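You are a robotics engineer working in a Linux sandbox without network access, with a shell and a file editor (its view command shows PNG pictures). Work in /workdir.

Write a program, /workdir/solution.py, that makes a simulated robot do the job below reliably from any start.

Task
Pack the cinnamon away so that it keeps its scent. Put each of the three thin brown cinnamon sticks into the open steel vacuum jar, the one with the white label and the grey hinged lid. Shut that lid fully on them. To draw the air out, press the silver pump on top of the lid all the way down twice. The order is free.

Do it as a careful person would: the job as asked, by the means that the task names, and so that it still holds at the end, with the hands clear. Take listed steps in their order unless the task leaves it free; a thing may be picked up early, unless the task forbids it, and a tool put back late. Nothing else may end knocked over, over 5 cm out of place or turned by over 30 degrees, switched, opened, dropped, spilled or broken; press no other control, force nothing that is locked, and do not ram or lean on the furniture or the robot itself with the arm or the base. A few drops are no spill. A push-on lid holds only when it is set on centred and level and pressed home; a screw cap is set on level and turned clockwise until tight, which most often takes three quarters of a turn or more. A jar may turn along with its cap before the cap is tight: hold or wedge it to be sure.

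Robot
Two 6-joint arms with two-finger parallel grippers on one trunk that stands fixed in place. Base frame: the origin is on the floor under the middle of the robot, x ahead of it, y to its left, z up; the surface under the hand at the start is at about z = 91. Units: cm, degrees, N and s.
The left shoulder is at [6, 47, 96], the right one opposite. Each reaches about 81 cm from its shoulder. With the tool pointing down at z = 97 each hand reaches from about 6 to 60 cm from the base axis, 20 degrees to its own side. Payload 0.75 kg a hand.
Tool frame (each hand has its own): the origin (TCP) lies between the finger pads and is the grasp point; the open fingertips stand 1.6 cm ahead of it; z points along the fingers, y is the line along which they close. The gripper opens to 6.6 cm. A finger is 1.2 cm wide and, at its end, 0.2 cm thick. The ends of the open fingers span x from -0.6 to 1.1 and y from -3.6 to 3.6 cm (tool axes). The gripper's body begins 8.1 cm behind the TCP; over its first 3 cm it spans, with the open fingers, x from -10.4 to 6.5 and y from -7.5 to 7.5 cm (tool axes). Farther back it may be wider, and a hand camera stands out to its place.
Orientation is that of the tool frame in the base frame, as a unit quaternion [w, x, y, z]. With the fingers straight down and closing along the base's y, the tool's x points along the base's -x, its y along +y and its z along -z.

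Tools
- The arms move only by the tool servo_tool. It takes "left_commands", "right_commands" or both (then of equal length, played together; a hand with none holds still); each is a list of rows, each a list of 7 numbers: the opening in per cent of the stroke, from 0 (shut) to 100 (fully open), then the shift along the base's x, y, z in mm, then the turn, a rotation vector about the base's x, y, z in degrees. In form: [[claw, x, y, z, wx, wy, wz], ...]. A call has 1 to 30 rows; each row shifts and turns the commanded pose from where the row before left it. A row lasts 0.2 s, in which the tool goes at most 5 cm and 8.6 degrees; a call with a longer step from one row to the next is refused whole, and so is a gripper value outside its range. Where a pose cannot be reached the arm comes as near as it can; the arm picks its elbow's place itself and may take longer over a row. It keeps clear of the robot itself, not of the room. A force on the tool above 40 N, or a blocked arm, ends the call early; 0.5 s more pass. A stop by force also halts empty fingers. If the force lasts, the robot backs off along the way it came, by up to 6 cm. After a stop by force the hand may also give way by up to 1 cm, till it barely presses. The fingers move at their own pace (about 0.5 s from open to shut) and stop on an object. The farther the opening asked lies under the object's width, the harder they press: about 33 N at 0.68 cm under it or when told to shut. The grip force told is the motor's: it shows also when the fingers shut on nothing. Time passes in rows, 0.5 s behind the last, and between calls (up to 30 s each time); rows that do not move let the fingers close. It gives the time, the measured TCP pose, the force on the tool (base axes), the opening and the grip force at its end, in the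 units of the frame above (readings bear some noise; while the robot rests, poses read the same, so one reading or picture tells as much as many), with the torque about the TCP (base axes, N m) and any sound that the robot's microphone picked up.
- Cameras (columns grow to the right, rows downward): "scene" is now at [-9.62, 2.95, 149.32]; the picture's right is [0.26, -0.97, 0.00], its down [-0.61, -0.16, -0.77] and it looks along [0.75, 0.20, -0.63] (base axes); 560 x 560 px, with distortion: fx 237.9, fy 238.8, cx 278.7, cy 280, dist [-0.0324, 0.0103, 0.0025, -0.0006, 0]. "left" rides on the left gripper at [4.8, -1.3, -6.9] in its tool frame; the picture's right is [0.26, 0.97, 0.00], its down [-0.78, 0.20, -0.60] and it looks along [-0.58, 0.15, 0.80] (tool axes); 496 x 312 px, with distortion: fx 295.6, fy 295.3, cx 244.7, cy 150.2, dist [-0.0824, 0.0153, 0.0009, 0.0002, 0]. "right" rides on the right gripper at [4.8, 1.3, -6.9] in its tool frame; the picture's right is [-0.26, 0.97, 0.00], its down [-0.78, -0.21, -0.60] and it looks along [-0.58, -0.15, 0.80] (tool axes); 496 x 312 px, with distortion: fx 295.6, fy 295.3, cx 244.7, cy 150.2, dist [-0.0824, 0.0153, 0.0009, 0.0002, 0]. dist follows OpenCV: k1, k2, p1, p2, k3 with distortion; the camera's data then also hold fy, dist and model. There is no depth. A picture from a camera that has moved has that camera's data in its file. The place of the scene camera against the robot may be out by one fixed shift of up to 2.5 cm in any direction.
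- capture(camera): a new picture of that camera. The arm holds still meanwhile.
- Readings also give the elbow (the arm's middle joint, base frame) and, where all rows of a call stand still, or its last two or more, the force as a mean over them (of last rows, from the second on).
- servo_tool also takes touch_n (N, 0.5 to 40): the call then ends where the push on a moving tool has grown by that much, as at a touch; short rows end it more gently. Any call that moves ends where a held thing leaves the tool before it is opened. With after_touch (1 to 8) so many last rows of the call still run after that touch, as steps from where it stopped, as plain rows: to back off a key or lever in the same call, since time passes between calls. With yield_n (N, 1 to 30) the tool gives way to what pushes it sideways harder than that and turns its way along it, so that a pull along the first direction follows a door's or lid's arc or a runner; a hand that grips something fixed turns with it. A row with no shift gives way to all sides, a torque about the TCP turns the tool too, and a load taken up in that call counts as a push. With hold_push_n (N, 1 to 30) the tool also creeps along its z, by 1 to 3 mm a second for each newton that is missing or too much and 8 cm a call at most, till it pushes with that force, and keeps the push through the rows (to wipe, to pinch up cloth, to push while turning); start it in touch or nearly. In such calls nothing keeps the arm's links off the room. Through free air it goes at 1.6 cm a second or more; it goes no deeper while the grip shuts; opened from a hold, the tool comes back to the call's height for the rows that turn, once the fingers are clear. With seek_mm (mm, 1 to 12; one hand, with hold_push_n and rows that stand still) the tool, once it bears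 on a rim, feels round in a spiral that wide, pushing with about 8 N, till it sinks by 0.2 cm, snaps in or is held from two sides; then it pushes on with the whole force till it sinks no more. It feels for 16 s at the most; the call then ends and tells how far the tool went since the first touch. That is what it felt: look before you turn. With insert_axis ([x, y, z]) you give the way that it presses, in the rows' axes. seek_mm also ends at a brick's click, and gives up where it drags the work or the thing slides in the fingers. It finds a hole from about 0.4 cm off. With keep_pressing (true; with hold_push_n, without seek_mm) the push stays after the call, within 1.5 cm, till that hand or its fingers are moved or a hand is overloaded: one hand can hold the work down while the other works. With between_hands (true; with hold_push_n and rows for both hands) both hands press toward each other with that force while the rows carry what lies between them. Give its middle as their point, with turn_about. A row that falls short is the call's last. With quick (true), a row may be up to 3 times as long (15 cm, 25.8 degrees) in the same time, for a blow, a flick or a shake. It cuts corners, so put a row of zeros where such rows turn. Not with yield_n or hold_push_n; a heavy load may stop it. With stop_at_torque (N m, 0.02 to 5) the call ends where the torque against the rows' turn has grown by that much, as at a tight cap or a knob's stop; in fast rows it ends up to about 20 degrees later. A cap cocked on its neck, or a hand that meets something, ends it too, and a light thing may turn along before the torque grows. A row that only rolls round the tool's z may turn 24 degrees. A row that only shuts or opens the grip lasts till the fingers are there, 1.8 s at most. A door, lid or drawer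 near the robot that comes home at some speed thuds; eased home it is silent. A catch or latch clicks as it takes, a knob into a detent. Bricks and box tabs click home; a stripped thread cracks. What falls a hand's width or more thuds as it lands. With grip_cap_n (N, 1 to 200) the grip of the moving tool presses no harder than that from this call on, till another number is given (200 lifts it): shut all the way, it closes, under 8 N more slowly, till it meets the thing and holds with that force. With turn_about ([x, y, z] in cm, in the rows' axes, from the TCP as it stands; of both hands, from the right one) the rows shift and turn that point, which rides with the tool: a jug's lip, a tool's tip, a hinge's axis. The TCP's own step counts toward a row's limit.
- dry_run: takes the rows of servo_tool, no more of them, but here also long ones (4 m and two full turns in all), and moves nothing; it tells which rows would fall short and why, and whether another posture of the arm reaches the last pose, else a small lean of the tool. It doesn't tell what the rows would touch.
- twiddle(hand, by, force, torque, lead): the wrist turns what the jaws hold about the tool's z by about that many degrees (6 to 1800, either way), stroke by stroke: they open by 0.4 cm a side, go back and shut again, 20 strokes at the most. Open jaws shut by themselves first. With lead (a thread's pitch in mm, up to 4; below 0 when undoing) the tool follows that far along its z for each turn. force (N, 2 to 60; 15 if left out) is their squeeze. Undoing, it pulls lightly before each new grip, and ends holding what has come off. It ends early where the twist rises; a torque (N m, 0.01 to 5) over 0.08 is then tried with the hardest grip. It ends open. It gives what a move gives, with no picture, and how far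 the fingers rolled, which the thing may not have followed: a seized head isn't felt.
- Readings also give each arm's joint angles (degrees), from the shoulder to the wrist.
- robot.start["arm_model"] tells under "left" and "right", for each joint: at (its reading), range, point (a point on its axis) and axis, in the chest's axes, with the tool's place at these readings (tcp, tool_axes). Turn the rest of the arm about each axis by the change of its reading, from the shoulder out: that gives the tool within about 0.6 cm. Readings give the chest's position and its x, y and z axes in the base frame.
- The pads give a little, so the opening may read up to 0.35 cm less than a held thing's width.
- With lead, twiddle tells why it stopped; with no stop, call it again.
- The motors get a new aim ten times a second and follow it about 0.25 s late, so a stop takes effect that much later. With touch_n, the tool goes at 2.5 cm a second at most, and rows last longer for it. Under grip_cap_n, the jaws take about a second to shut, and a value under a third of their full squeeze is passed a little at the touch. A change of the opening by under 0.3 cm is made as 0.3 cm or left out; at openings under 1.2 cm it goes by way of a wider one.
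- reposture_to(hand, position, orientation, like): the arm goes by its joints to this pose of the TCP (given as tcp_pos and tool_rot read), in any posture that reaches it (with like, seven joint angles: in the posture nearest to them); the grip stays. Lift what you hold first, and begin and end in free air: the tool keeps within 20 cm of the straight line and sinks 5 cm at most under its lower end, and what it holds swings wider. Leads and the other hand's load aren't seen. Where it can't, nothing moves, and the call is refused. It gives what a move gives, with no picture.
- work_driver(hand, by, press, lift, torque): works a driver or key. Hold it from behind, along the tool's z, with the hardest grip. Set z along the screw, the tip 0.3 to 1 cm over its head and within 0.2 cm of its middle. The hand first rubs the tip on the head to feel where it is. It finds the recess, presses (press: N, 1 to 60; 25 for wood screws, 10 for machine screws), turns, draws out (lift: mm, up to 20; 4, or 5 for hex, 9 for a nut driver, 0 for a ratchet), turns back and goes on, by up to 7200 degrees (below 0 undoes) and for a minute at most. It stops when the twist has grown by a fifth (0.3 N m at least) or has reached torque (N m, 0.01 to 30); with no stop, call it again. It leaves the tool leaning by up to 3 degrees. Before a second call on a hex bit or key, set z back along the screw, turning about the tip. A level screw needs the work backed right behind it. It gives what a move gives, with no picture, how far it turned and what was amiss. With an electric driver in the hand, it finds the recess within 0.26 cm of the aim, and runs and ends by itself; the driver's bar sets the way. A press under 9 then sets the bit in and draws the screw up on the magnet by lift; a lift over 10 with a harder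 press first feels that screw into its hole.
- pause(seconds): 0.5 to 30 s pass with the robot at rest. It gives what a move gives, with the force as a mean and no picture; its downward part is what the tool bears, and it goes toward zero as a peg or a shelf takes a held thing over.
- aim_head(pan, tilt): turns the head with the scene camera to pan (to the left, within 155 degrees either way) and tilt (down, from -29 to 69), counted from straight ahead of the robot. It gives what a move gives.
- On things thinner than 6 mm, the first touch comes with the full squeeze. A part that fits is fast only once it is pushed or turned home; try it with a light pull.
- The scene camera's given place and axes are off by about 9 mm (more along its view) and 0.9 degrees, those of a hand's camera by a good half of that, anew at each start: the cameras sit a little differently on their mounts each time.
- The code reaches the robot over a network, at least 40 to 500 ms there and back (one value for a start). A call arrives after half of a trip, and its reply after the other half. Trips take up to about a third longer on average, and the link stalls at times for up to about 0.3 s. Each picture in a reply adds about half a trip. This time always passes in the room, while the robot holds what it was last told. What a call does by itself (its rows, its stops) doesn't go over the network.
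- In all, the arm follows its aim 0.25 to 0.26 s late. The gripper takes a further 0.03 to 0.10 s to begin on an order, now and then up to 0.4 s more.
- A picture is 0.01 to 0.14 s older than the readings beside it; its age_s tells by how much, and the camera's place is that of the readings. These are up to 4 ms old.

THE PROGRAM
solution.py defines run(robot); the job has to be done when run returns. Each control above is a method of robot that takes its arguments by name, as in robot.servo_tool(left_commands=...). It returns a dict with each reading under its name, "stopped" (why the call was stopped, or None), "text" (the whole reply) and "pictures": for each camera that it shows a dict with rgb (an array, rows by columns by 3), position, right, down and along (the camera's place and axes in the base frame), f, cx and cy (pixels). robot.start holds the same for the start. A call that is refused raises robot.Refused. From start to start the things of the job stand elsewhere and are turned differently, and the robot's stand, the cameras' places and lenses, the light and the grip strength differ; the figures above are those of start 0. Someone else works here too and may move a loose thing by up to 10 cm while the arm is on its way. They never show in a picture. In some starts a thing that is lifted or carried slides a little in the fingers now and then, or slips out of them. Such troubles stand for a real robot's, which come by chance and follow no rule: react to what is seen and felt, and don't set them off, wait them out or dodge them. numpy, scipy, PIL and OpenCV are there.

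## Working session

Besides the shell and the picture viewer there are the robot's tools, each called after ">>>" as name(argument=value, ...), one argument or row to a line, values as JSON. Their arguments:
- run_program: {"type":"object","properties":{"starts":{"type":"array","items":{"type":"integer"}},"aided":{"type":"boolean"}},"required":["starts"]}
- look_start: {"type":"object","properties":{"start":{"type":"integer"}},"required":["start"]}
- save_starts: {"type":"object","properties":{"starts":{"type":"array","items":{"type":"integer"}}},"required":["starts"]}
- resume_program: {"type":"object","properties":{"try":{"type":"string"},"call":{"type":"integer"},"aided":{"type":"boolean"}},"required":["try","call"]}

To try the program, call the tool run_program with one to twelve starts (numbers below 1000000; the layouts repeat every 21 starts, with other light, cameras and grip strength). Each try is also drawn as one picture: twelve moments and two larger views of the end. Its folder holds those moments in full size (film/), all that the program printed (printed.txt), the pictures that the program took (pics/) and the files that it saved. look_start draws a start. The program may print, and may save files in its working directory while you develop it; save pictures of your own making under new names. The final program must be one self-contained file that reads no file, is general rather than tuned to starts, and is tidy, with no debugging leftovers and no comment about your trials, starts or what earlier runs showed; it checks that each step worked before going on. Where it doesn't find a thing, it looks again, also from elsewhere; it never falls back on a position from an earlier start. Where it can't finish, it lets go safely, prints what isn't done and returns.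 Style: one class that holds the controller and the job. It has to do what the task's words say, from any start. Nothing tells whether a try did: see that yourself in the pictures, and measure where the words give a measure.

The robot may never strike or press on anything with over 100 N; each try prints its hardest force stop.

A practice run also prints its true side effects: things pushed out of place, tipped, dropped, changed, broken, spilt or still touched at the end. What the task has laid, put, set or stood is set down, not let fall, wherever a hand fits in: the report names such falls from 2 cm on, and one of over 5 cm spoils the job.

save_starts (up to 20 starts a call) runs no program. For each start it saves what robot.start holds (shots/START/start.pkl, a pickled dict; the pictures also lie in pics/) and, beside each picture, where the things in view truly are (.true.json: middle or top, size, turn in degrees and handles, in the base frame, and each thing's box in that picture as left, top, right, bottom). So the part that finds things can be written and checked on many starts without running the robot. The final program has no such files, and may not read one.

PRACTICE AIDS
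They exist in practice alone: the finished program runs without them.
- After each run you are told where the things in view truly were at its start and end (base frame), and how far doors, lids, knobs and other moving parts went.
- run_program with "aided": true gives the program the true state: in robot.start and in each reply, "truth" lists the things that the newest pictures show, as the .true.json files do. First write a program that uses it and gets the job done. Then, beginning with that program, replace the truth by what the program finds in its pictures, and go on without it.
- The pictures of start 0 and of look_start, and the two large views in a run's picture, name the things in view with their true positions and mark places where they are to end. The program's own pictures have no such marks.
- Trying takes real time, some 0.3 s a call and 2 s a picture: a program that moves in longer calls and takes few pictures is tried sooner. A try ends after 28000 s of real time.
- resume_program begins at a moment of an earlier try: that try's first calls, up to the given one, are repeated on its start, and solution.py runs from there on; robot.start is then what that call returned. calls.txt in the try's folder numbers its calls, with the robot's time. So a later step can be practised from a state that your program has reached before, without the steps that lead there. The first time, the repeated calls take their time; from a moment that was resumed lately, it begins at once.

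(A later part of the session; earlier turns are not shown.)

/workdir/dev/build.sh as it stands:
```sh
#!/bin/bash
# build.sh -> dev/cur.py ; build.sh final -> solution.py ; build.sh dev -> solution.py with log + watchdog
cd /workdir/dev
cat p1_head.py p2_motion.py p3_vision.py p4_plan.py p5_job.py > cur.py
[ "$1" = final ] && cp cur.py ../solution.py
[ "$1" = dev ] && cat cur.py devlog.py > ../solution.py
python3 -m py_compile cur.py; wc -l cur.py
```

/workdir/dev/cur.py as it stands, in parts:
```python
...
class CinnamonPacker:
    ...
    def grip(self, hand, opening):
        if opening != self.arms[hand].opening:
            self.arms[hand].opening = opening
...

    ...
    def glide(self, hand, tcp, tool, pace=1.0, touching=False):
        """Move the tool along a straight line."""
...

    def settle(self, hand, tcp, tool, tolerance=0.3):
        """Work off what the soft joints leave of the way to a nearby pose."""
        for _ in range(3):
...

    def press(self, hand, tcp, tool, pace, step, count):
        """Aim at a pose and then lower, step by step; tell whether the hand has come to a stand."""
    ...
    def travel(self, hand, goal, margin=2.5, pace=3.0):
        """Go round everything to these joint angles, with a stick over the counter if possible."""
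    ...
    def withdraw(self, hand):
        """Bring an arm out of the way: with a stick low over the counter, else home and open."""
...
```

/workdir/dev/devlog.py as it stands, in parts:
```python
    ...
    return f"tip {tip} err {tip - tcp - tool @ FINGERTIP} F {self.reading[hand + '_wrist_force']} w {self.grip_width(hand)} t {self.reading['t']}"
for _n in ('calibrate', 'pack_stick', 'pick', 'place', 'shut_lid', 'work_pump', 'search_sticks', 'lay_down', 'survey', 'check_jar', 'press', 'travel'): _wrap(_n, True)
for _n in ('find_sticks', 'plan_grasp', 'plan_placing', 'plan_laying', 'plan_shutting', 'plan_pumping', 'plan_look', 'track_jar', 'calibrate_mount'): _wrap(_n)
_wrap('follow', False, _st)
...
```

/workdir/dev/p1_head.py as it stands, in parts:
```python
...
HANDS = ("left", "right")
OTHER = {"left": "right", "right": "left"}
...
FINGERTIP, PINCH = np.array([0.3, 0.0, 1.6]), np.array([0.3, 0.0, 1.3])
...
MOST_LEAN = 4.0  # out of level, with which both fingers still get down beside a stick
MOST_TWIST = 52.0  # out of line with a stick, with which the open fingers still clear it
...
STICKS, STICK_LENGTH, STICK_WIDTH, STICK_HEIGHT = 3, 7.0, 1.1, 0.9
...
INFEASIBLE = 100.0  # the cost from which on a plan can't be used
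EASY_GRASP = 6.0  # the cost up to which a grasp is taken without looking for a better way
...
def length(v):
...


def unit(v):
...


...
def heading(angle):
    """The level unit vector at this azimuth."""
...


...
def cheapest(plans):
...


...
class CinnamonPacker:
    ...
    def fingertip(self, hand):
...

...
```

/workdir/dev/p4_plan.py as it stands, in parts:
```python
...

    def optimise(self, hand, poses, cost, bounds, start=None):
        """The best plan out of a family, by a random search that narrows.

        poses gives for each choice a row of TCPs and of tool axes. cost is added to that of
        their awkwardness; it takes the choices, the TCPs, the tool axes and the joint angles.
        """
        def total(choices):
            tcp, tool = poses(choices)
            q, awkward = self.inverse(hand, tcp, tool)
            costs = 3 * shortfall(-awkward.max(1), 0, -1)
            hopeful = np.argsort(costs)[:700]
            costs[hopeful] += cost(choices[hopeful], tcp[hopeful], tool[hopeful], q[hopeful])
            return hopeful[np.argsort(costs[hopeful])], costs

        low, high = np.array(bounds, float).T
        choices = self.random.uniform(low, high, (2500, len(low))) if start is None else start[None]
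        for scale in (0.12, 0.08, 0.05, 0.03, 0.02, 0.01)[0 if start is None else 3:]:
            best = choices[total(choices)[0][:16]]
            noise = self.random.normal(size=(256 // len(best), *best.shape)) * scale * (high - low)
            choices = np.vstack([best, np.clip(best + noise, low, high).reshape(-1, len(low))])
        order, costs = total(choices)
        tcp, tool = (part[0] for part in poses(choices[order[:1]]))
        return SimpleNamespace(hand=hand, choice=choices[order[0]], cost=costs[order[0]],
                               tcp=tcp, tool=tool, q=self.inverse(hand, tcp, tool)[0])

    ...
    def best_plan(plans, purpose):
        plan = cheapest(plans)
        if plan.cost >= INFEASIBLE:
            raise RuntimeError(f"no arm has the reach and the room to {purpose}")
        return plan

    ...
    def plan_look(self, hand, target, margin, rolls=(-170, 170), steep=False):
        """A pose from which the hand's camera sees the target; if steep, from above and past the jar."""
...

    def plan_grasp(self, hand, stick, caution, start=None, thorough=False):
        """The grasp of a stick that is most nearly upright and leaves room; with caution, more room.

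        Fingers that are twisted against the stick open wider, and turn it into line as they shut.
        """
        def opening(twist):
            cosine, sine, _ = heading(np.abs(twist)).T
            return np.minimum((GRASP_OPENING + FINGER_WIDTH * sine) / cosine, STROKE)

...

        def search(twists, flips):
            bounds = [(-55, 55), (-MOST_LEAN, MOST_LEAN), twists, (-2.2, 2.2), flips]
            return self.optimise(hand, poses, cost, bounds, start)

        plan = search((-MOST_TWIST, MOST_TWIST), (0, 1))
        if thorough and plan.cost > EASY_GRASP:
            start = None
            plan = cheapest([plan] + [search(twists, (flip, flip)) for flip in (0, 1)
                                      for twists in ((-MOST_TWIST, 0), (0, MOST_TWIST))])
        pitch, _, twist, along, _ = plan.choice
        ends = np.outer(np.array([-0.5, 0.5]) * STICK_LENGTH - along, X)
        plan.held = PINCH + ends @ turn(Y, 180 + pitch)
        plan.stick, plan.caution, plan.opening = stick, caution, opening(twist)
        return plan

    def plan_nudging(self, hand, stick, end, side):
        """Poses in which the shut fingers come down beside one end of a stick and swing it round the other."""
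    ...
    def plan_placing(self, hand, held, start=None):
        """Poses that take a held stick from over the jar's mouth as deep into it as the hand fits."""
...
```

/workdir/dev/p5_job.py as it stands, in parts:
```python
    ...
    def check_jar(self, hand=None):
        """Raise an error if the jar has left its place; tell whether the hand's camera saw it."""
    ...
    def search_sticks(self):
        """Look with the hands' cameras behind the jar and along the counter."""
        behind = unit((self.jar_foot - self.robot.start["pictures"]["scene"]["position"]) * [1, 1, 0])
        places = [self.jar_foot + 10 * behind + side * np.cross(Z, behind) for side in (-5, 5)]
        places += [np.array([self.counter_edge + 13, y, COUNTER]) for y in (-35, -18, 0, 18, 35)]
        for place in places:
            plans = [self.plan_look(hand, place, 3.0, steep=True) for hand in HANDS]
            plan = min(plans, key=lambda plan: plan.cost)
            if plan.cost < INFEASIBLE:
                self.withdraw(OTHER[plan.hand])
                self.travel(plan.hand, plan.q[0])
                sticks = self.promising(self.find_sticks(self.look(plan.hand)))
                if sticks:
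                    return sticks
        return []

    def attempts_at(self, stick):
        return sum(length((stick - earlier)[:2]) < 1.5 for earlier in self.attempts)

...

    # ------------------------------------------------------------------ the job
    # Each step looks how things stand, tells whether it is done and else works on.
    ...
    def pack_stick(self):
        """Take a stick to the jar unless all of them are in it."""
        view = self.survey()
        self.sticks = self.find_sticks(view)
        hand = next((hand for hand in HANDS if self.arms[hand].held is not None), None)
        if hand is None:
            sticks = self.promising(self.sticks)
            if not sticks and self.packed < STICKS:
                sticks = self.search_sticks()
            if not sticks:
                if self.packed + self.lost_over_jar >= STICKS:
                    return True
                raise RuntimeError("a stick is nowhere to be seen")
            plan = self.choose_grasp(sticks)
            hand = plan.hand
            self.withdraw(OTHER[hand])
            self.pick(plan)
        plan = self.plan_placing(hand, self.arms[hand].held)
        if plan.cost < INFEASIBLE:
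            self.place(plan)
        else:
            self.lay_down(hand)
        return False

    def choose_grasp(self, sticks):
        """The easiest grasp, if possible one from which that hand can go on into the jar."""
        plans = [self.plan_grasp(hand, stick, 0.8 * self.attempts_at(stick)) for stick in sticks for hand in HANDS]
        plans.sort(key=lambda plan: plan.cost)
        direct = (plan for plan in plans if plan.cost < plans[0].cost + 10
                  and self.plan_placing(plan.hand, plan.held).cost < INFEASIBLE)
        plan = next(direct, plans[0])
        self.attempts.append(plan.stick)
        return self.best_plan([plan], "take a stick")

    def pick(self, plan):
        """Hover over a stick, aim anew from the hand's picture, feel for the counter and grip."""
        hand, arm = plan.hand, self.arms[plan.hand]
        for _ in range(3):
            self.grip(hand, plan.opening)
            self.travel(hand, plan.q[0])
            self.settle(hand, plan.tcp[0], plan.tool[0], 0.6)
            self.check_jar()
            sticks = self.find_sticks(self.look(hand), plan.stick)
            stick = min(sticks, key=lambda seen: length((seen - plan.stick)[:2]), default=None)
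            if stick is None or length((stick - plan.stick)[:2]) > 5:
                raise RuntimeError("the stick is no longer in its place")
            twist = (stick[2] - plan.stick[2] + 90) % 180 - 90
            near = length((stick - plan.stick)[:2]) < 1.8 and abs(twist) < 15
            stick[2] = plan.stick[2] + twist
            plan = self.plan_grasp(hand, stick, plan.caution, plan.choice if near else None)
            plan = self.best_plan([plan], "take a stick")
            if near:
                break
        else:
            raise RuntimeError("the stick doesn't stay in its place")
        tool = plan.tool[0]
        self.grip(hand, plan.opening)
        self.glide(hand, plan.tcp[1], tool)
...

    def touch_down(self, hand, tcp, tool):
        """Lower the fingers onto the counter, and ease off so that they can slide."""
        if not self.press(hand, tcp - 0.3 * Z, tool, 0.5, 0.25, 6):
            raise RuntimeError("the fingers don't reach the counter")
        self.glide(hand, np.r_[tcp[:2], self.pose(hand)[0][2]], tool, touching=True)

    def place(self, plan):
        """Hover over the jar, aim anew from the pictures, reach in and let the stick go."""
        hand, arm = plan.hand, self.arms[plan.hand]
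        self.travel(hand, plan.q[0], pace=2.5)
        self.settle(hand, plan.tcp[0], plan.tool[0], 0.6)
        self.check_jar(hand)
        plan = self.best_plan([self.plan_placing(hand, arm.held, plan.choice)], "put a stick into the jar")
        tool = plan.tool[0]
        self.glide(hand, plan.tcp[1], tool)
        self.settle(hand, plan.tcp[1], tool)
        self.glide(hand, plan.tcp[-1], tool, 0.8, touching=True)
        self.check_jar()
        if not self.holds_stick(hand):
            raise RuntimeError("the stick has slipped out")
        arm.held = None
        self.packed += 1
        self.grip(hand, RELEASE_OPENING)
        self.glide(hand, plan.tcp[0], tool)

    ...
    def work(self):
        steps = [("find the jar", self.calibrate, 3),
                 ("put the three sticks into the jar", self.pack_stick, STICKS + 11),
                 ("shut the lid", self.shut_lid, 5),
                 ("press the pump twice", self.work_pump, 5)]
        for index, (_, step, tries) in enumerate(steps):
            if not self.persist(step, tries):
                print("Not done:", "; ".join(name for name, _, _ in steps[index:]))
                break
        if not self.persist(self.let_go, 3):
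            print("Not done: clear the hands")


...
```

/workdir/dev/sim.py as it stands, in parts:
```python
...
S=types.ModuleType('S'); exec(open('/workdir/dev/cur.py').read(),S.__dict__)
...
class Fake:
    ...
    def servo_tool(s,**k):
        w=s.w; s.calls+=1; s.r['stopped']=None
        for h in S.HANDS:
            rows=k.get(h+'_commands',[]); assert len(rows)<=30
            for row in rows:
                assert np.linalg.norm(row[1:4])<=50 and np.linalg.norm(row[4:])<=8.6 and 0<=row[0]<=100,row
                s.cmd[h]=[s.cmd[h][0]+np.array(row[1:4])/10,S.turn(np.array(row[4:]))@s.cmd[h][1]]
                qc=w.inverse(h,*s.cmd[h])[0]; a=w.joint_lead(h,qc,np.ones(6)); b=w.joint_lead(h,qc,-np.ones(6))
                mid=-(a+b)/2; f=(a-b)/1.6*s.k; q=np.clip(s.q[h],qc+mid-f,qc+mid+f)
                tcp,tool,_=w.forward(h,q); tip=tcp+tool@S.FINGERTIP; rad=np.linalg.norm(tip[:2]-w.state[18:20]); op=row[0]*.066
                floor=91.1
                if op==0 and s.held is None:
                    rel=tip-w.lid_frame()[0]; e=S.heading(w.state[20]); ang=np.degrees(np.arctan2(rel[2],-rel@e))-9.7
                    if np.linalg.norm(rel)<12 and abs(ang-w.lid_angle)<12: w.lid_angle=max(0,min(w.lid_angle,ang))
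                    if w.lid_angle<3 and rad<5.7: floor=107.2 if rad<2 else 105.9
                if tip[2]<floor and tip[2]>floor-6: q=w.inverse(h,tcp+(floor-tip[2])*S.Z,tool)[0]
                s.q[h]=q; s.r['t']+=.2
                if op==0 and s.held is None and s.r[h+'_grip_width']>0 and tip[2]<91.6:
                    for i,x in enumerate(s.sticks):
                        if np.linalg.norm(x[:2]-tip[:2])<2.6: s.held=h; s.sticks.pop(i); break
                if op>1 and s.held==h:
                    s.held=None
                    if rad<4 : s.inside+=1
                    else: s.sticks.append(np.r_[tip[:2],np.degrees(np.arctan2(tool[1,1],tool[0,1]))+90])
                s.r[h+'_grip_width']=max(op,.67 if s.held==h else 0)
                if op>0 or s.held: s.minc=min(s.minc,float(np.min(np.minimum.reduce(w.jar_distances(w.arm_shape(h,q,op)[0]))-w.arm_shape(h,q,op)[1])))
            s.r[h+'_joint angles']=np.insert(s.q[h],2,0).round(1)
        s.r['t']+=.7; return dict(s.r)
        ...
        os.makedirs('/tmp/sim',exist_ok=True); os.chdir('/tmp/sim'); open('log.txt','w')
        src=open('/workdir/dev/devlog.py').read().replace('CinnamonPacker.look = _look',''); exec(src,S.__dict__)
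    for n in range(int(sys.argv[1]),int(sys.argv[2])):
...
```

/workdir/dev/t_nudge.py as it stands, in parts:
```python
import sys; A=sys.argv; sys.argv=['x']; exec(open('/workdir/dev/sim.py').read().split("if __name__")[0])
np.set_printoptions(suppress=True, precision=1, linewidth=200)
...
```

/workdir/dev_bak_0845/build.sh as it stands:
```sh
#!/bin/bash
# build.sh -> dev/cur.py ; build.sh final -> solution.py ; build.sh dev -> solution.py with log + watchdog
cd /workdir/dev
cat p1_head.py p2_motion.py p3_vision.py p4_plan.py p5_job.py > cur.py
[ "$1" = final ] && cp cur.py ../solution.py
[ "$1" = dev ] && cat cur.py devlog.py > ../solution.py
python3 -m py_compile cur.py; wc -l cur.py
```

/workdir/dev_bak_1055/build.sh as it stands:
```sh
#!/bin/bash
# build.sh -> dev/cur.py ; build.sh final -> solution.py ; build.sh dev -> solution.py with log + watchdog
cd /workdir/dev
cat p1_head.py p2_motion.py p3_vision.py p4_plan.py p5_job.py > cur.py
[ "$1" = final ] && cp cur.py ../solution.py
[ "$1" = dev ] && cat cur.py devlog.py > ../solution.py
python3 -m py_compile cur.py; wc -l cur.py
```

```bash
cd /workdir; python3 - <<'EOF'
p='dev/p4_plan.py'; s=open(p).read()
old=s[s.index("        def search(twists, flips):"):s.index("        pitch, _, twist, along, _ = plan.choice\n")]
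new='''        bounds = [(-55, 55), (-MOST_LEAN, MOST_LEAN), (-MOST_TWIST, MOST_TWIST), (-2.2, 2.2), (0, 1)]
        plan = self.optimise(hand, poses, cost, bounds, start)
'''
s=s.replace(old,new).replace(", start=None, thorough=False):",", start=None):")
open(p,'w').write(s)

p='dev/p5_job.py'; s=open(p).read()
s=s.replace("plan = min(plans, key=lambda plan: plan.cost)\n            if plan.cost < INFEASIBLE:\n                self.withdraw","plan = cheapest(plans)\n            if plan.cost < INFEASIBLE:\n                self.withdraw")
s=s.replace('''            plans = [self.plan_look(hand, place, 3.0, steep=True) for hand in HANDS]
            plan = cheapest(plans)
''','''            plan = cheapest(self.plan_look(hand, place, 3.0, steep=True) for hand in HANDS)
''')
old=s[s.index("    def attempts_at("):s.index("    # ------------------------------------------------------------------ the job")]
new='''    def attempts_at(self, stick, ways=("grasp", "nudge")):
        return sum(length((stick - earlier)[:2]) < 1.5 and way in ways for earlier, way in self.attempts)

    def promising(self, sticks):
        """The sticks that have been tried least often where they lie; none after five tries."""
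        fewest = min([4] + [self.attempts_at(stick) for stick in sticks])
        return [stick for stick in sticks if self.attempts_at(stick) == fewest]

'''
s=s.replace(old,new)
old=s[s.index("            plan = self.choose_grasp(sticks)\n"):s.index("        plan = self.plan_placing(hand, self.arms[hand].held)\n")]
new='''            grasp = self.choose_grasp(sticks)
            nudge = self.choose_nudge(grasp)
            self.attempts.append((grasp.stick, "nudge" if nudge else "grasp"))
            hand = self.best_plan([nudge or grasp], "take a stick").hand
            self.withdraw(OTHER[hand])
            if nudge:
                self.nudge(nudge)
                return False
            self.pick(grasp)
'''
s=s.replace(old,new)
old=s[s.index("    def choose_grasp("):s.index("    def pick(")]
new='''    def choose_grasp(self, sticks):
        """The easiest grasp, if possible one from which that hand can go on into the jar."""
        plans = [self.plan_grasp(hand, stick, 0.4 * self.attempts_at(stick)) for stick in sticks for hand in HANDS]
        plans.sort(key=lambda plan: plan.cost)
        direct = (plan for plan in plans if plan.cost < plans[0].cost + 10
                  and self.plan_placing(plan.hand, plan.held).cost < INFEASIBLE)
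        return next(direct, plans[0])

    def choose_nudge(self, grasp):
        """A nudge that makes an awkward or failing grasp easier, or None."""
        stick = grasp.stick
        effort = grasp.cost + 4 * (self.attempts_at(stick, ["grasp"]) - self.attempts_at(stick, ["nudge"]))
        if effort <= EASY_GRASP:
            return None
        plans = [cheapest(self.plan_nudging(hand, stick, end, side) for hand in HANDS)
                 for end in (-1, 1) for side in (-1, 1)]
        plans = [plan for plan in plans if plan.cost < INFEASIBLE]
        efforts = [plan.cost + 1 + min(self.plan_grasp(hand, plan.outcome, 0).cost for hand in HANDS)
                   for plan in plans]
        return plans[np.argmin(efforts)] if min(efforts, default=effort) < effort else None

    def nudge(self, plan):
        """Push a stick along the counter with the shut fingers."""
        hand, tool = plan.hand, plan.tool[0]
        self.grip(hand, 0)
        self.travel(hand, plan.q[0])
        self.check_jar()
        self.settle(hand, plan.tcp[0], tool)
        level = self.touch_down(hand, plan.tcp[1], tool)
        self.glide(hand, np.r_[plan.tcp[2][:2], level - 0.1], tool, 0.4, touching=True)
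        self.glide(hand, plan.tcp[3], tool)

'''
s=s.replace(old,new)
old=s[s.index("    def touch_down("):s.index("    def place(")]
new='''    def touch_down(self, hand, tcp, tool):
        """Lower the fingers onto the counter and ease off so that they can slide; give the TCP's height."""
        if not self.press(hand, tcp - 0.3 * Z, tool, 0.5, 0.25, 6):
            raise RuntimeError("the fingers don't reach the counter")
        touch = self.fingertip(hand)[2]
        level = touch - (tool @ FINGERTIP)[2]
        self.glide(hand, np.r_[tcp[:2], level], tool, touching=True)
        if self.fingertip(hand)[2] > touch + 0.15:
            self.glide(hand, np.r_[tcp[:2], level - 0.15], tool, touching=True)
        return level

'''
s=s.replace(old,new)
s=s.replace("self.pack_stick, STICKS + 11)","self.pack_stick, STICKS + 15)")
open(p,'w').write(s)
p='dev/devlog.py'; s=open(p).read()
s=s.replace("'pick', 'place',","'pick', 'nudge', 'place',").replace("'plan_grasp', 'plan_placing',","'plan_grasp', 'plan_nudging', 'plan_placing',")
open(p,'w').write(s)
p='dev/sim.py'; s=open(p).read()
s=s.replace("                if op>1 and s.held==h:","""                if op==0 and s.held is None and tip[2]<91.9:
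                    for x in s.sticks:
                        ax=S.heading(x[2])[:2]; d=tip[:2]-x[:2]; a=d@ax; n=np.array([-ax[1],ax[0]]); b=d@n
                        if abs(a)<3.5 and abs(b)<1.0:
                            pv=x[:2]-3.5*np.sign(a)*ax; na=S.unit(tip[:2]-np.sign(b)*n*1.0-pv); x[:2]=pv+3.5*na; x[2]=np.degrees(np.arctan2(na[1],na[0]))%180
                if op>1 and s.held==h:""")
open(p,'w').write(s)
EOF
dev/build.sh; export OMP_NUM_THREADS=1; (timeout 550 python3 dev/sim.py 0 11 0 > /tmp/a.txt 2>&1 &  timeout 550 python3 dev/sim.py 11 21 0 > /tmp/b.txt 2>&1; wait); cat /tmp/a.txt /tmp/b.txt
```

```text
1355 cur.py
0 inside 3 lid 0.0 strokes 2 minc 1.39 t 172 calls 79 cpu 22
1 inside 3 lid 0.0 strokes 2 minc 1.23 t 175 calls 85 cpu 29
2 inside 3 lid 0.0 strokes 2 minc 1.33 t 177 calls 80 cpu 25
3 inside 3 lid 0.0 strokes 2 minc 1.35 t 173 calls 77 cpu 21
4 inside 3 lid 0.0 strokes 2 minc 1.30 t 198 calls 94 cpu 25
5 inside 3 lid 0.0 strokes 2 minc 1.19 t 181 calls 84 cpu 16
6 inside 3 lid 0.0 strokes 2 minc 0.93 t 169 calls 77 cpu 22
7 inside 3 lid 0.0 strokes 2 minc 1.29 t 189 calls 86 cpu 26
8 inside 3 lid 0.0 strokes 2 minc 0.90 t 183 calls 85 cpu 24
9 inside 3 lid 0.0 strokes 2 minc 1.29 t 173 calls 78 cpu 18
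10 inside 3 lid 0.0 strokes 2 minc 1.37 t 174 calls 79 cpu 27
11 inside 3 lid 0.0 strokes 2 minc 1.35 t 168 calls 79 cpu 18
12 inside 3 lid 0.0 strokes 2 minc 1.11 t 174 calls 84 cpu 20
13 inside 3 lid 0.0 strokes 2 minc 1.23 t 168 calls 82 cpu 21
14 inside 3 lid 0.0 strokes 2 minc 1.20 t 167 calls 78 cpu 27
15 inside 3 lid 0.0 strokes 2 minc 1.21 t 185 calls 83 cpu 21
16 inside 3 lid 0.0 strokes 2 minc 1.34 t 175 calls 82 cpu 21
17 inside 3 lid 0.0 strokes 2 minc 1.33 t 171 calls 79 cpu 20
18 inside 3 lid 0.0 strokes 2 minc 1.43 t 179 calls 83 cpu 22
19 inside 3 lid 0.0 strokes 2 minc 1.04 t 189 calls 88 cpu 22
20 inside 3 lid 0.0 strokes 2 minc 1.37 t 184 calls 79 cpu 25
```

```bash
cd /workdir; dev/build.sh dev
```

```text
1355 cur.py
```

>>> run_program(
  starts=[88,109,130,71,92,68,69,70],
)

```text
start 88: the program ran to its end; ended at 257 s after 131 calls; force stops 0; side effects: none; picture: runs/014_start88/film.png
truly, at the start (base frame, cm): cinnamon stick middle [45.0, 13.1, 91.4], turned 139.0 degrees; vacuum jar middle [36.9, 1.0, 97.5], turned -76.0 degrees; cinnamon stick middle [39.1, 24.9, 91.4], turned 92.0 degrees; cinnamon stick middle [33.1, -14.3, 91.4], turned -56.0 degrees; vacuum jar lid middle [45.7, 3.2, 109.6], turned to 110.0 degrees (shut 0.0, open 110.0); bread slice middle [38.3, -43.5, 92.9]; sponge middle [38.0, 40.0, 92.5]; bread board middle [38.5, -37.0, 91.6], turned 90.0 degrees; bread slice middle [38.3, -30.5, 92.9]; toaster browning dial middle [51.2, -43.0, 94.8], turned to 100.0 degrees (shut 0.0, open 250.0); toaster cancel button middle [51.5, -37.0, 94.8], slid to -0.0 (shut 0.0, open 0.2); toaster lever middle [62.1, -40.0, 103.6], slid to -0.0 (shut 0.0, open 7.6); toaster middle [65.2, -40.0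, 100.5], turned -90.0 degrees; plate drawer middle [50.3, -46.1, 76.6], slid to 0.0 (shut 0.0, open 39.0)
truly, at the end (base frame, cm): cinnamon stick middle [36.4, 0.6, 92.5], turned 35.0 degrees; vacuum jar middle [36.8, 1.0, 97.5], turned -75.0 degrees; vacuum jar lid middle [36.7, 1.0, 105.0], turned to -0.0 degrees (shut 0.0, open 110.0); vacuum jar pump middle [36.8, 1.0, 108.6], slid to -0.0 (shut 0.0, open 2.0); bread slice middle [38.3, -43.5, 92.9]; sponge middle [38.0, 40.0, 92.5]; bread board middle [38.5, -37.0, 91.6], turned 90.0 degrees; bread slice middle [38.3, -30.5, 92.9]; toaster browning dial middle [51.2, -43.0, 94.8], turned to 100.0 degrees (shut 0.0, open 250.0); toaster cancel button middle [51.5, -37.0, 94.8], slid to -0.0 (shut 0.0, open 0.2); toaster lever middle [62.1, -40.0, 103.6], slid to -0.0 (shut 0.0, open 7.6); toaster middle [65.2, -40.0, 100.5], turned -90.0 degrees; plate drawer middle [50.3, -46.1, 76.6], slid to 0.0 (shut 0.0, open 39.0)
truly, parts that move: vacuum jar lid turns from 0 (shut) to 110 (open) degrees: 110 at the start, -0 to 110 on the way, -0 at the end; toaster browning dial turns from 0 (shut) to 250 (open) degrees: 100 at the start, 100 to 100 on the way, 100 at the end; toaster cancel button slides from 0 (shut) to 2 (open) mm: -0 at the start, -0 to -0 on the way, -0 at the end; toaster lever slides from 0 (shut) to 76 (open) mm: -0 at the start, -0 to -0 on the way, -0 at the end; plate drawer slides from 0 (shut) to 390 (open) mm: 0 at the start, 0 to 0 on the way, 0 at the end; sandwich press plate turns from 0 (shut) to 100 (open) degrees: -0 at the start, -0 to -0 on the way, -0 at the end; dishwasher program dial turns from 0 (shut) to 240 (open) degrees: 0 at the start, 0 to 0 on the way, 0 at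 the end; dishwasher start button slides from 0 (shut) to 2 (open) mm: -0 at the start, -0 to -0 on the way, -0 at the end
end: packed 3 strokes 2 t 256.2 pics 40

start 109: the program ran to its end; ended at 299 s after 134 calls; force stops 0; side effects: none; picture: runs/014_start109/film.png
truly, at the start (base frame, cm): cinnamon stick middle [45.0, 13.1, 91.4], turned 139.0 degrees; vacuum jar middle [36.9, 1.0, 97.5], turned -76.0 degrees; cinnamon stick middle [39.1, 24.9, 91.4], turned 92.0 degrees; cinnamon stick middle [33.1, -14.3, 91.4], turned -56.0 degrees; vacuum jar lid middle [45.7, 3.2, 109.6], turned to 110.0 degrees (shut 0.0, open 110.0); bread slice middle [38.3, -43.5, 92.9]; sponge middle [38.0, 40.0, 92.5]; bread board middle [38.5, -37.0, 91.6], turned 90.0 degrees; bread slice middle [38.3, -30.5, 92.9]; toaster browning dial middle [51.2, -43.0, 94.8], turned to 100.0 degrees (shut 0.0, open 250.0); toaster cancel button middle [51.5, -37.0, 94.8], slid to -0.0 (shut 0.0, open 0.2); toaster lever middle [62.1, -40.0, 103.6], slid to -0.0 (shut 0.0, open 7.6); toaster middle [65.2, -40.0, 100.5], turned -90.0 degrees; plate drawer middle [50.3, -46.1, 76.6], slid to 0.0 (shut 0.0, open 39.0)
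truly, at the end (base frame, cm): cinnamon stick middle [35.6, -1.0, 92.5], turned -156.0 degrees; vacuum jar middle [36.9, 0.9, 97.5], turned -75.0 degrees; cinnamon stick middle [37.7, 0.2, 91.9], turned -156.0 degrees; cinnamon stick middle [39.0, 2.3, 92.5], turned -153.0 degrees; vacuum jar lid middle [36.7, 0.9, 105.0], turned to -0.0 degrees (shut 0.0, open 110.0); vacuum jar pump middle [36.9, 0.9, 108.6], slid to -0.0 (shut 0.0, open 2.0); bread slice middle [38.3, -43.5, 92.9]; sponge middle [38.0, 40.0, 92.5]; bread board middle [38.5, -37.0, 91.6], turned 90.0 degrees; bread slice middle [38.3, -30.5, 92.9]; toaster browning dial middle [51.2, -43.0, 94.8], turned to 100.0 degrees (shut 0.0, open 250.0); toaster cancel button middle [51.5, -37.0, 94.8], slid to -0.0 (shut 0.0, open 0.2); toaster lever middle [62.1, -40.0, 103.6], slid to -0.0 (shut 0.0, open 7.6); toaster middle [65.2, -40.0, 100.5], turned -90.0 degrees; plate drawer middle [50.3, -46.1, 76.6], slid to 0.0 (shut 0.0, open 39.0)
truly, parts that move: vacuum jar lid turns from 0 (shut) to 110 (open) degrees: 110 at the start, -0 to 110 on the way, -0 at the end; toaster browning dial turns from 0 (shut) to 250 (open) degrees: 100 at the start, 100 to 100 on the way, 100 at the end; toaster cancel button slides from 0 (shut) to 2 (open) mm: -0 at the start, -0 to -0 on the way, -0 at the end; toaster lever slides from 0 (shut) to 76 (open) mm: -0 at the start, -0 to -0 on the way, -0 at the end; plate drawer slides from 0 (shut) to 390 (open) mm: 0 at the start, 0 to 0 on the way, 0 at the end; sandwich press switch turns from -7 (shut) to 7 (open) degrees: -7 at the start, -7 to -7 on the way, -7 at the end; sandwich press plate turns from 0 (shut) to 100 (open) degrees: -0 at the start, -0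 to -0 on the way, -0 at the end; dishwasher program dial turns from 0 (shut) to 240 (open) degrees: 0 at the start, 0 to 0 on the way, 0 at the end
end: packed 3 strokes 2 t 298.4 pics 40

start 130: the program ran to its end; ended at 328 s after 136 calls; force stops 0; side effects: none; picture: runs/014_start130/film.png
truly, at the start (base frame, cm): cinnamon stick middle [45.0, 13.1, 91.4], turned 139.0 degrees; vacuum jar middle [36.9, 1.0, 97.5], turned -76.0 degrees; cinnamon stick middle [39.1, 24.9, 91.4], turned 92.0 degrees; cinnamon stick middle [33.1, -14.3, 91.4], turned -56.0 degrees; vacuum jar lid middle [45.7, 3.2, 109.6], turned to 110.0 degrees (shut 0.0, open 110.0); bread slice middle [38.3, -43.5, 92.9]; sponge middle [38.0, 40.0, 92.5]; bread board middle [38.5, -37.0, 91.6], turned 90.0 degrees; bread slice middle [38.3, -30.5, 92.9]; toaster browning dial middle [51.2, -43.0, 94.8], turned to 100.0 degrees (shut 0.0, open 250.0); toaster cancel button middle [51.5, -37.0, 94.8], slid to -0.0 (shut 0.0, open 0.2); toaster lever middle [62.1, -40.0, 103.6], slid to -0.0 (shut 0.0, open 7.6); toaster middle [65.2, -40.0, 100.5], turned -90.0 degrees; plate drawer middle [50.3, -46.1, 76.6], slid to 0.0 (shut 0.0, open 39.0)
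truly, at the end (base frame, cm): cinnamon stick middle [37.9, -0.6, 92.7], turned -24.0 degrees; vacuum jar middle [36.8, 0.9, 97.5], turned -76.0 degrees; vacuum jar lid middle [36.7, 0.9, 105.0], turned to -0.0 degrees (shut 0.0, open 110.0); vacuum jar pump middle [36.8, 0.9, 108.6], slid to -0.0 (shut 0.0, open 2.0); bread slice middle [38.3, -43.5, 92.9]; sponge middle [38.0, 40.0, 92.5]; bread board middle [38.5, -37.0, 91.6], turned 90.0 degrees; bread slice middle [38.3, -30.5, 92.9]; toaster browning dial middle [51.2, -43.0, 94.8], turned to 100.0 degrees (shut 0.0, open 250.0); toaster cancel button middle [51.5, -37.0, 94.8], slid to -0.0 (shut 0.0, open 0.2); toaster lever middle [62.1, -40.0, 103.6], slid to -0.0 (shut 0.0, open 7.6); toaster middle [65.2, -40.0, 100.5], turned -90.0 degrees; plate drawer middle [50.3, -46.1, 76.6], slid to 0.0 (shut 0.0, open 39.0)
truly, parts that move: vacuum jar lid turns from 0 (shut) to 110 (open) degrees: 110 at the start, -0 to 110 on the way, -0 at the end; toaster browning dial turns from 0 (shut) to 250 (open) degrees: 100 at the start, 100 to 100 on the way, 100 at the end; toaster cancel button slides from 0 (shut) to 2 (open) mm: -0 at the start, -0 to -0 on the way, -0 at the end; toaster lever slides from 0 (shut) to 76 (open) mm: -0 at the start, -0 to -0 on the way, -0 at the end; plate drawer slides from 0 (shut) to 390 (open) mm: 0 at the start, 0 to 0 on the way, 0 at the end; sandwich press switch turns from -7 (shut) to 7 (open) degrees: -7 at the start, -7 to -7 on the way, -7 at the end; sandwich press plate turns from 0 (shut) to 100 (open) degrees: -0 at the start, -0 to -0 on the way, -0 at the end; dishwasher program dial turns from 0 (shut) to 240 (open) degrees: 0 at the start, 0 to 0 on the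 way, 0 at the end
end: packed 3 strokes 2 t 327.0 pics 40

start 71: the program ran to its end; ended at 309 s after 128 calls; force stops 0; side effects: none; picture: runs/014_start71/film.png
truly, at the start (base frame, cm): cinnamon stick middle [46.3, 3.8, 91.4], turned -66.0 degrees; vacuum jar middle [39.3, -10.4, 97.5], turned -37.0 degrees; cinnamon stick middle [41.2, 23.9, 91.4], turned 25.0 degrees; cinnamon stick middle [37.0, -20.8, 91.4], turned 90.0 degrees; vacuum jar lid middle [44.8, -3.1, 109.6], turned to 110.0 degrees (shut 0.0, open 110.0); bread slice middle [38.3, -43.5, 92.9]; sponge middle [38.0, 40.0, 92.5]; bread board middle [38.5, -37.0, 91.6], turned 90.0 degrees; bread slice middle [38.3, -30.5, 92.9]; toaster browning dial middle [51.2, -43.0, 94.8], turned to 100.0 degrees (shut 0.0, open 250.0); toaster cancel button middle [51.5, -37.0, 94.8], slid to -0.0 (shut 0.0, open 0.2); toaster lever middle [62.1, -40.0, 103.6], slid to -0.0 (shut 0.0, open 7.6); toaster middle [65.2, -40.0, 100.5], turned -90.0 degrees; plate drawer middle [50.3, -46.1, 76.6], slid to 0.0 (shut 0.0, open 39.0)
truly, at the end (base frame, cm): cinnamon stick middle [40.0, -11.9, 92.4], turned 112.0 degrees; vacuum jar middle [39.2, -10.4, 97.5], turned -37.0 degrees; vacuum jar lid middle [39.2, -10.5, 105.0], turned to -0.0 degrees (shut 0.0, open 110.0); vacuum jar pump middle [39.2, -10.4, 108.6], slid to -0.0 (shut 0.0, open 2.0); bread slice middle [38.3, -43.5, 92.9]; sponge middle [38.0, 40.0, 92.5]; bread board middle [38.5, -37.0, 91.6], turned 90.0 degrees; bread slice middle [38.3, -30.5, 92.9]; toaster browning dial middle [51.2, -43.0, 94.8], turned to 100.0 degrees (shut 0.0, open 250.0); toaster cancel button middle [51.5, -37.0, 94.8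], slid to -0.0 (shut 0.0, open 0.2); toaster lever middle [62.1, -40.0, 103.6], slid to -0.0 (shut 0.0, open 7.6); air release button middle [41.5, -14.0, 106.3], slid to -0.0 (shut 0.0, open 0.3); toaster middle [65.2, -40.0, 100.5], turned -90.0 degrees; plate drawer middle [50.3, -46.1, 76.6], slid to 0.0 (shut 0.0, open 39.0)
truly, parts that move: vacuum jar lid turns from 0 (shut) to 110 (open) degrees: 110 at the start, -0 to 110 on the way, -0 at the end; toaster browning dial turns from 0 (shut) to 250 (open) degrees: 100 at the start, 100 to 100 on the way, 100 at the end; toaster cancel button slides from 0 (shut) to 2 (open) mm: -0 at the start, -0 to -0 on the way, -0 at the end; toaster lever slides from 0 (shut) to 76 (open) mm: -0 at the start, -0 to -0 on the way, -0 at the end; plate drawer slides from 0 (shut) to 390 (open) mm: 0 at the start, 0 to 0 on the way, 0 at the end; sandwich press plate turns from 0 (shut) to 100 (open) degrees: -0 at the start, -0 to -0 on the way, -0 at the end; dishwasher program dial turns from 0 (shut) to 240 (open) degrees: 0 at the start, 0 to 0 on the way, 0 at the end; sandwich press switch turns from -7 (shut) to 7 (open) degrees: -7 at the start, -7 to -7 on the way, -7 at the end
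end: packed 3 strokes 2 t 308.0 pics 38

start 92: the program ran to its end; ended at 274 s after 122 calls; force stops 0; side effects: none; picture: runs/014_start92/film.png
truly, at the start (base frame, cm): cinnamon stick middle [46.3, 3.8, 91.4], turned -66.0 degrees; vacuum jar middle [39.3, -10.4, 97.5], turned -37.0 degrees; cinnamon stick middle [41.2, 23.9, 91.4], turned 25.0 degrees; cinnamon stick middle [37.0, -20.8, 91.4], turned 90.0 degrees; vacuum jar lid middle [44.8, -3.1, 109.6], turned to 110.0 degrees (shut 0.0, open 110.0); bread slice middle [38.3, -43.5, 92.9]; sponge middle [38.0, 40.0, 92.5]; bread board middle [38.5, -37.0, 91.6], turned 90.0 degrees; bread slice middle [38.3, -30.5, 92.9]; toaster browning dial middle [51.2, -43.0, 94.8], turned to 100.0 degrees (shut 0.0, open 250.0); toaster cancel button middle [51.5, -37.0, 94.8], slid to -0.0 (shut 0.0, open 0.2); toaster lever middle [62.1, -40.0, 103.6], slid to -0.0 (shut 0.0, open 7.6); toaster middle [65.2, -40.0, 100.5], turned -90.0 degrees; plate drawer middle [50.3, -46.1, 76.6], slid to 0.0 (shut 0.0, open 39.0)
truly, at the end (base frame, cm): cinnamon stick middle [41.8, -8.8, 95.0], turned -39.0 degrees; vacuum jar middle [39.3, -10.4, 97.5], turned -37.0 degrees; vacuum jar lid middle [39.2, -10.5, 105.0], turned to -0.0 degrees (shut 0.0, open 110.0); vacuum jar pump middle [39.3, -10.4, 108.6], slid to -0.0 (shut 0.0, open 2.0); bread slice middle [38.3, -43.5, 92.9]; sponge middle [38.0, 40.0, 92.5]; bread board middle [38.5, -37.0, 91.6], turned 90.0 degrees; bread slice middle [38.3, -30.5, 92.9]; toaster browning dial middle [51.2, -43.0, 94.8], turned to 100.0 degrees (shut 0.0, open 250.0); toaster cancel button middle [51.5, -37.0, 94.8], slid to -0.0 (shut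 0.0, open 0.2); toaster lever middle [62.1, -40.0, 103.6], slid to -0.0 (shut 0.0, open 7.6); air release button middle [41.6, -14.0, 106.3], slid to -0.0 (shut 0.0, open 0.3); toaster middle [65.2, -40.0, 100.5], turned -90.0 degrees; plate drawer middle [50.3, -46.1, 76.6], slid to 0.0 (shut 0.0, open 39.0)
truly, parts that move: vacuum jar lid turns from 0 (shut) to 110 (open) degrees: 110 at the start, -0 to 110 on the way, -0 at the end; toaster browning dial turns from 0 (shut) to 250 (open) degrees: 100 at the start, 100 to 100 on the way, 100 at the end; toaster cancel button slides from 0 (shut) to 2 (open) mm: -0 at the start, -0 to -0 on the way, -0 at the end; toaster lever slides from 0 (shut) to 76 (open) mm: -0 at the start, -0 to -0 on the way, -0 at the end; plate drawer slides from 0 (shut) to 390 (open) mm: 0 at the start, 0 to 0 on the way, 0 at the end; sandwich press plate turns from 0 (shut) to 100 (open) degrees: -0 at the start, -0 to -0 on the way, -0 at the end; dishwasher start button slides from 0 (shut) to 2 (open) mm: -0 at the start, -0 to -0 on the way, -0 at the end; dishwasher program dial turns from 0 (shut) to 240 (open) degrees: 0 at the start, 0 to 0 on the way, 0 at the end
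end: packed 3 strokes 2 t 273.2 pics 38

start 68: the program ran to its end; ended at 271 s after 123 calls; force stops 0; side effects: none; picture: runs/014_start68/film.png
truly, at the start (base frame, cm): cinnamon stick middle [50.2, 24.2, 91.4], turned 131.0 degrees; vacuum jar middle [40.9, 0.9, 97.5], turned 178.0 degrees; cinnamon stick middle [40.0, 17.6, 91.4], turned 54.0 degrees; cinnamon stick middle [43.2, -9.7, 91.4], turned -61.0 degrees; vacuum jar lid middle [40.6, -8.2, 109.6], turned to 110.0 degrees (shut 0.0, open 110.0); vacuum jar pump middle [40.6, -11.5, 108.3], slid to -0.0 (shut 0.0, open 2.0); sponge middle [43.0, 45.0, 92.5]; bread slice middle [43.3, -38.5, 92.9]; bread board middle [43.5, -32.0, 91.6], turned 90.0 degrees; bread slice middle [43.3, -25.5, 92.9]; toaster browning dial middle [56.2, -38.0, 94.8], turned to 100.0 degrees (shut 0.0, open 250.0); toaster lever middle [67.1, -35.0, 103.6], slid to -0.0 (shut 0.0, open 7.6); chickpea pot middle [31.9, -84.0, 95.2], turned 0.0 degrees; dishwasher power button middle [37.2, 29.1, 77.1], slid to -0.0 (shut 0.0, open 0.2)
truly, at the end (base frame, cm): cinnamon stick middle [38.0, 0.7, 91.9], turned 9.0 degrees; vacuum jar middle [40.9, 0.9, 97.5], turned 179.0 degrees; vacuum jar lid middle [40.9, 1.0, 105.0], turned to -0.0 degrees (shut 0.0, open 110.0); vacuum jar pump middle [40.9, 0.9, 108.6], slid to -0.0 (shut 0.0, open 2.0); sponge middle [43.0, 45.0, 92.5]; bread slice middle [43.3, -38.5, 92.9]; bread board middle [43.5, -32.0, 91.6], turned 90.0 degrees; bread slice middle [43.3, -25.5, 92.9]; toaster browning dial middle [56.2, -38.0, 94.8], turned to 100.0 degrees (shut 0.0, open 250.0); toaster lever middle [67.1, -35.0, 103.6], slid to -0.0 (shut 0.0, open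 7.6); chickpea pot middle [31.9, -84.0, 95.2], turned 0.0 degrees
truly, parts that move: vacuum jar lid turns from 0 (shut) to 110 (open) degrees: 110 at the start, -0 to 110 on the way, -0 at the end; vacuum jar pump slides from 0 (shut) to 20 (open) mm: -0 at the start, -0 to 20 on the way, -0 at the end; toaster browning dial turns from 0 (shut) to 250 (open) degrees: 100 at the start, 100 to 100 on the way, 100 at the end; toaster lever slides from 0 (shut) to 76 (open) mm: -0 at the start, -0 to -0 on the way, -0 at the end; dishwasher power button slides from 0 (shut) to 2 (open) mm: -0 at the start, -0 to -0 on the way, -0 at the end; sandwich press plate turns from 0 (shut) to 100 (open) degrees: -0 at the start, -0 to -0 on the way, -0 at the end; dishwasher program dial turns from 0 (shut) to 240 (open) degrees: 0 at the start, 0 to 0 on the way, 0 at the end; dishwasher start button slides from 0 (shut) to 2 (open) mm: -0 at the start, -0 to -0 on the way, -0 at the end
end: packed 3 strokes 2 t 270.0 pics 38

start 69: the program ran to its end; ended at 259 s after 126 calls; force stops 0; side effects: none; picture: runs/014_start69/film.png
truly, at the start (base frame, cm): cinnamon stick middle [34.3, 3.9, 91.4], turned 107.0 degrees; vacuum jar middle [38.6, -6.0, 97.5], turned -176.0 degrees; cinnamon stick middle [37.7, 24.8, 91.4], turned 24.0 degrees; cinnamon stick middle [33.4, -18.3, 91.4], turned 139.0 degrees; vacuum jar lid middle [39.2, -15.1, 109.6], turned to 110.0 degrees (shut 0.0, open 110.0); bread slice middle [38.3, -43.5, 92.9]; sponge middle [38.0, 40.0, 92.5]; bread board middle [38.5, -37.0, 91.6], turned 90.0 degrees; bread slice middle [38.3, -30.5, 92.9]; toaster browning dial middle [51.2, -43.0, 94.8], turned to 100.0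 degrees (shut 0.0, open 250.0); toaster cancel button middle [51.5, -37.0, 94.8], slid to -0.0 (shut 0.0, open 0.2); toaster lever middle [62.1, -40.0, 103.6], slid to -0.0 (shut 0.0, open 7.6); toaster middle [65.2, -40.0, 100.5], turned -90.0 degrees; plate drawer middle [50.3, -46.1, 76.6], slid to 0.0 (shut 0.0, open 39.0)
truly, at the end (base frame, cm): cinnamon stick middle [41.6, -7.5, 95.0], turned -93.0 degrees; vacuum jar middle [38.5, -5.9, 97.5], turned -177.0 degrees; vacuum jar lid middle [38.5, -5.8, 105.0], turned to -0.0 degrees (shut 0.0, open 110.0); vacuum jar pump middle [38.5, -5.9, 108.6], slid to -0.0 (shut 0.0, open 2.0); bread slice middle [38.3, -43.5, 92.9]; sponge middle [38.0, 40.0, 92.5]; bread board middle [38.5, -37.0, 91.6], turned 90.0 degrees; bread slice middle [38.3, -30.5, 92.9]; toaster browning dial middle [51.2, -43.0, 94.8], turned to 100.0 degrees (shut 0.0, open 250.0); toaster cancel button middle [51.5, -37.0, 94.8], slid to -0.0 (shut 0.0, open 0.2); toaster lever middle [62.1, -40.0, 103.6], slid to -0.0 (shut 0.0, open 7.6); toaster middle [65.2, -40.0, 100.5], turned -90.0 degrees; air release button middle [34.4, -4.7, 106.3], slid to -0.0 (shut 0.0, open 0.3); plate drawer middle [50.3, -46.1, 76.6], slid to 0.0 (shut 0.0, open 39.0)
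truly, parts that move: vacuum jar lid turns from 0 (shut) to 110 (open) degrees: 110 at the start, -0 to 110 on the way, -0 at the end; toaster browning dial turns from 0 (shut) to 250 (open) degrees: 100 at the start, 100 to 100 on the way, 100 at the end; toaster cancel button slides from 0 (shut) to 2 (open) mm: -0 at the start, -0 to -0 on the way, -0 at the end; toaster lever slides from 0 (shut) to 76 (open) mm: -0 at the start, -0 to -0 on the way, -0 at the end; plate drawer slides from 0 (shut) to 390 (open) mm: 0 at the start, 0 to 0 on the way, 0 at the end; sandwich press plate turns from 0 (shut) to 100 (open) degrees: -0 at the start, -0 to -0 on the way, -0 at the end; dishwasher program dial turns from 0 (shut) to 240 (open) degrees: 0 at the start, 0 to 0 on the way, 0 at the end; sandwich press switch turns from -7 (shut) to 7 (open) degrees: -7 at the start, -7 to -7 on the way, -7 at the end
end: packed 3 strokes 2 t 258.7 pics 40

start 70: the program ran to its end; ended at 256 s after 129 calls; force stops 0; side effects: none; picture: runs/014_start70/film.png
truly, at the start (base frame, cm): cinnamon stick middle [45.7, 22.8, 91.4], turned -87.0 degrees; vacuum jar middle [40.3, -0.8, 97.5], turned 6.0 degrees; cinnamon stick middle [46.9, 15.1, 91.4], turned 28.0 degrees; cinnamon stick middle [37.9, -17.4, 91.4], turned -28.0 degrees; vacuum jar lid middle [39.4, 8.3, 109.6], turned to 110.0 degrees (shut 0.0, open 110.0); vacuum jar pump middle [39.0, 11.6, 108.3], slid to -0.0 (shut 0.0, open 2.0); bread slice middle [38.3, -48.5, 92.9]; bread board middle [38.5, -42.0, 91.6], turned 90.0 degrees; bread slice middle [38.3, -35.5, 92.9]; sponge middle [38.0, 35.0, 92.5]; toaster browning dial middle [51.2, -48.0, 94.8], turned to 100.0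 degrees (shut 0.0, open 250.0); toaster cancel button middle [51.5, -42.0, 94.8], slid to -0.0 (shut 0.0, open 0.2); toaster lever middle [62.1, -45.0, 103.6], slid to -0.0 (shut 0.0, open 7.6); toaster middle [65.2, -45.0, 100.5], turned -90.0 degrees; spray bottle middle [43.0, 84.0, 104.5], turned -150.0 degrees; bread bin lid middle [69.8, 61.0, 104.8], turned to -0.0 degrees (shut 0.0, open 98.0)
truly, at the end (base frame, cm): cinnamon stick middle [39.4, -2.2, 92.6], turned -135.0 degrees; vacuum jar middle [40.3, -0.8, 97.5], turned 6.0 degrees; cinnamon stick middle [42.1, -2.9, 92.8], turned -50.0 degrees; vacuum jar lid middle [40.3, -0.9, 105.0], turned to -0.0 degrees (shut 0.0, open 110.0); vacuum jar pump middle [40.3, -0.8, 108.6], slid to -0.0 (shut 0.0, open 2.0); bread slice middle [38.3, -48.5, 92.9]; bread board middle [38.5, -42.0, 91.6], turned 90.0 degrees; bread slice middle [38.3, -35.5, 92.9]; sponge middle [38.0, 35.0, 92.5]; toaster browning dial middle [51.2, -48.0, 94.8], turned to 100.0 degrees (shut 0.0, open 250.0); toaster cancel button middle [51.5, -42.0, 94.8], slid to -0.0 (shut 0.0, open 0.2); toaster lever middle [62.1, -45.0, 103.6], slid to -0.0 (shut 0.0, open 7.6); toaster middle [65.2, -45.0, 100.5], turned -90.0 degrees; bread bin lid middle [69.8, 61.0, 104.8], turned to -0.0 degrees (shut 0.0, open 98.0); plate drawer middle [50.3, -51.1, 76.6], slid to 0.0 (shut 0.0, open 39.0)
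truly, parts that move: vacuum jar lid turns from 0 (shut) to 110 (open) degrees: 110 at the start, -0 to 110 on the way, -0 at the end; vacuum jar pump slides from 0 (shut) to 20 (open) mm: -0 at the start, -0 to 20 on the way, -0 at the end; toaster browning dial turns from 0 (shut) to 250 (open) degrees: 100 at the start, 100 to 100 on the way, 100 at the end; toaster cancel button slides from 0 (shut) to 2 (open) mm: -0 at the start, -0 to -0 on the way, -0 at the end; toaster lever slides from 0 (shut) to 76 (open) mm: -0 at the start, -0 to -0 on the way, -0 at the end; bread bin lid turns from 0 (shut) to 98 (open) degrees: -0 at the start, -0 to -0 on the way, -0 at the end; dishwasher program dial turns from 0 (shut) to 240 (open) degrees: 0 at the start, 0 to 0 on the way, 0 at the end; sandwich press plate turns from 0 (shut) to 100 (open) degrees: -0 at the start, -0 to -0 on the way, -0 at the end
end: packed 3 strokes 2 t 255.9 pics 40
```

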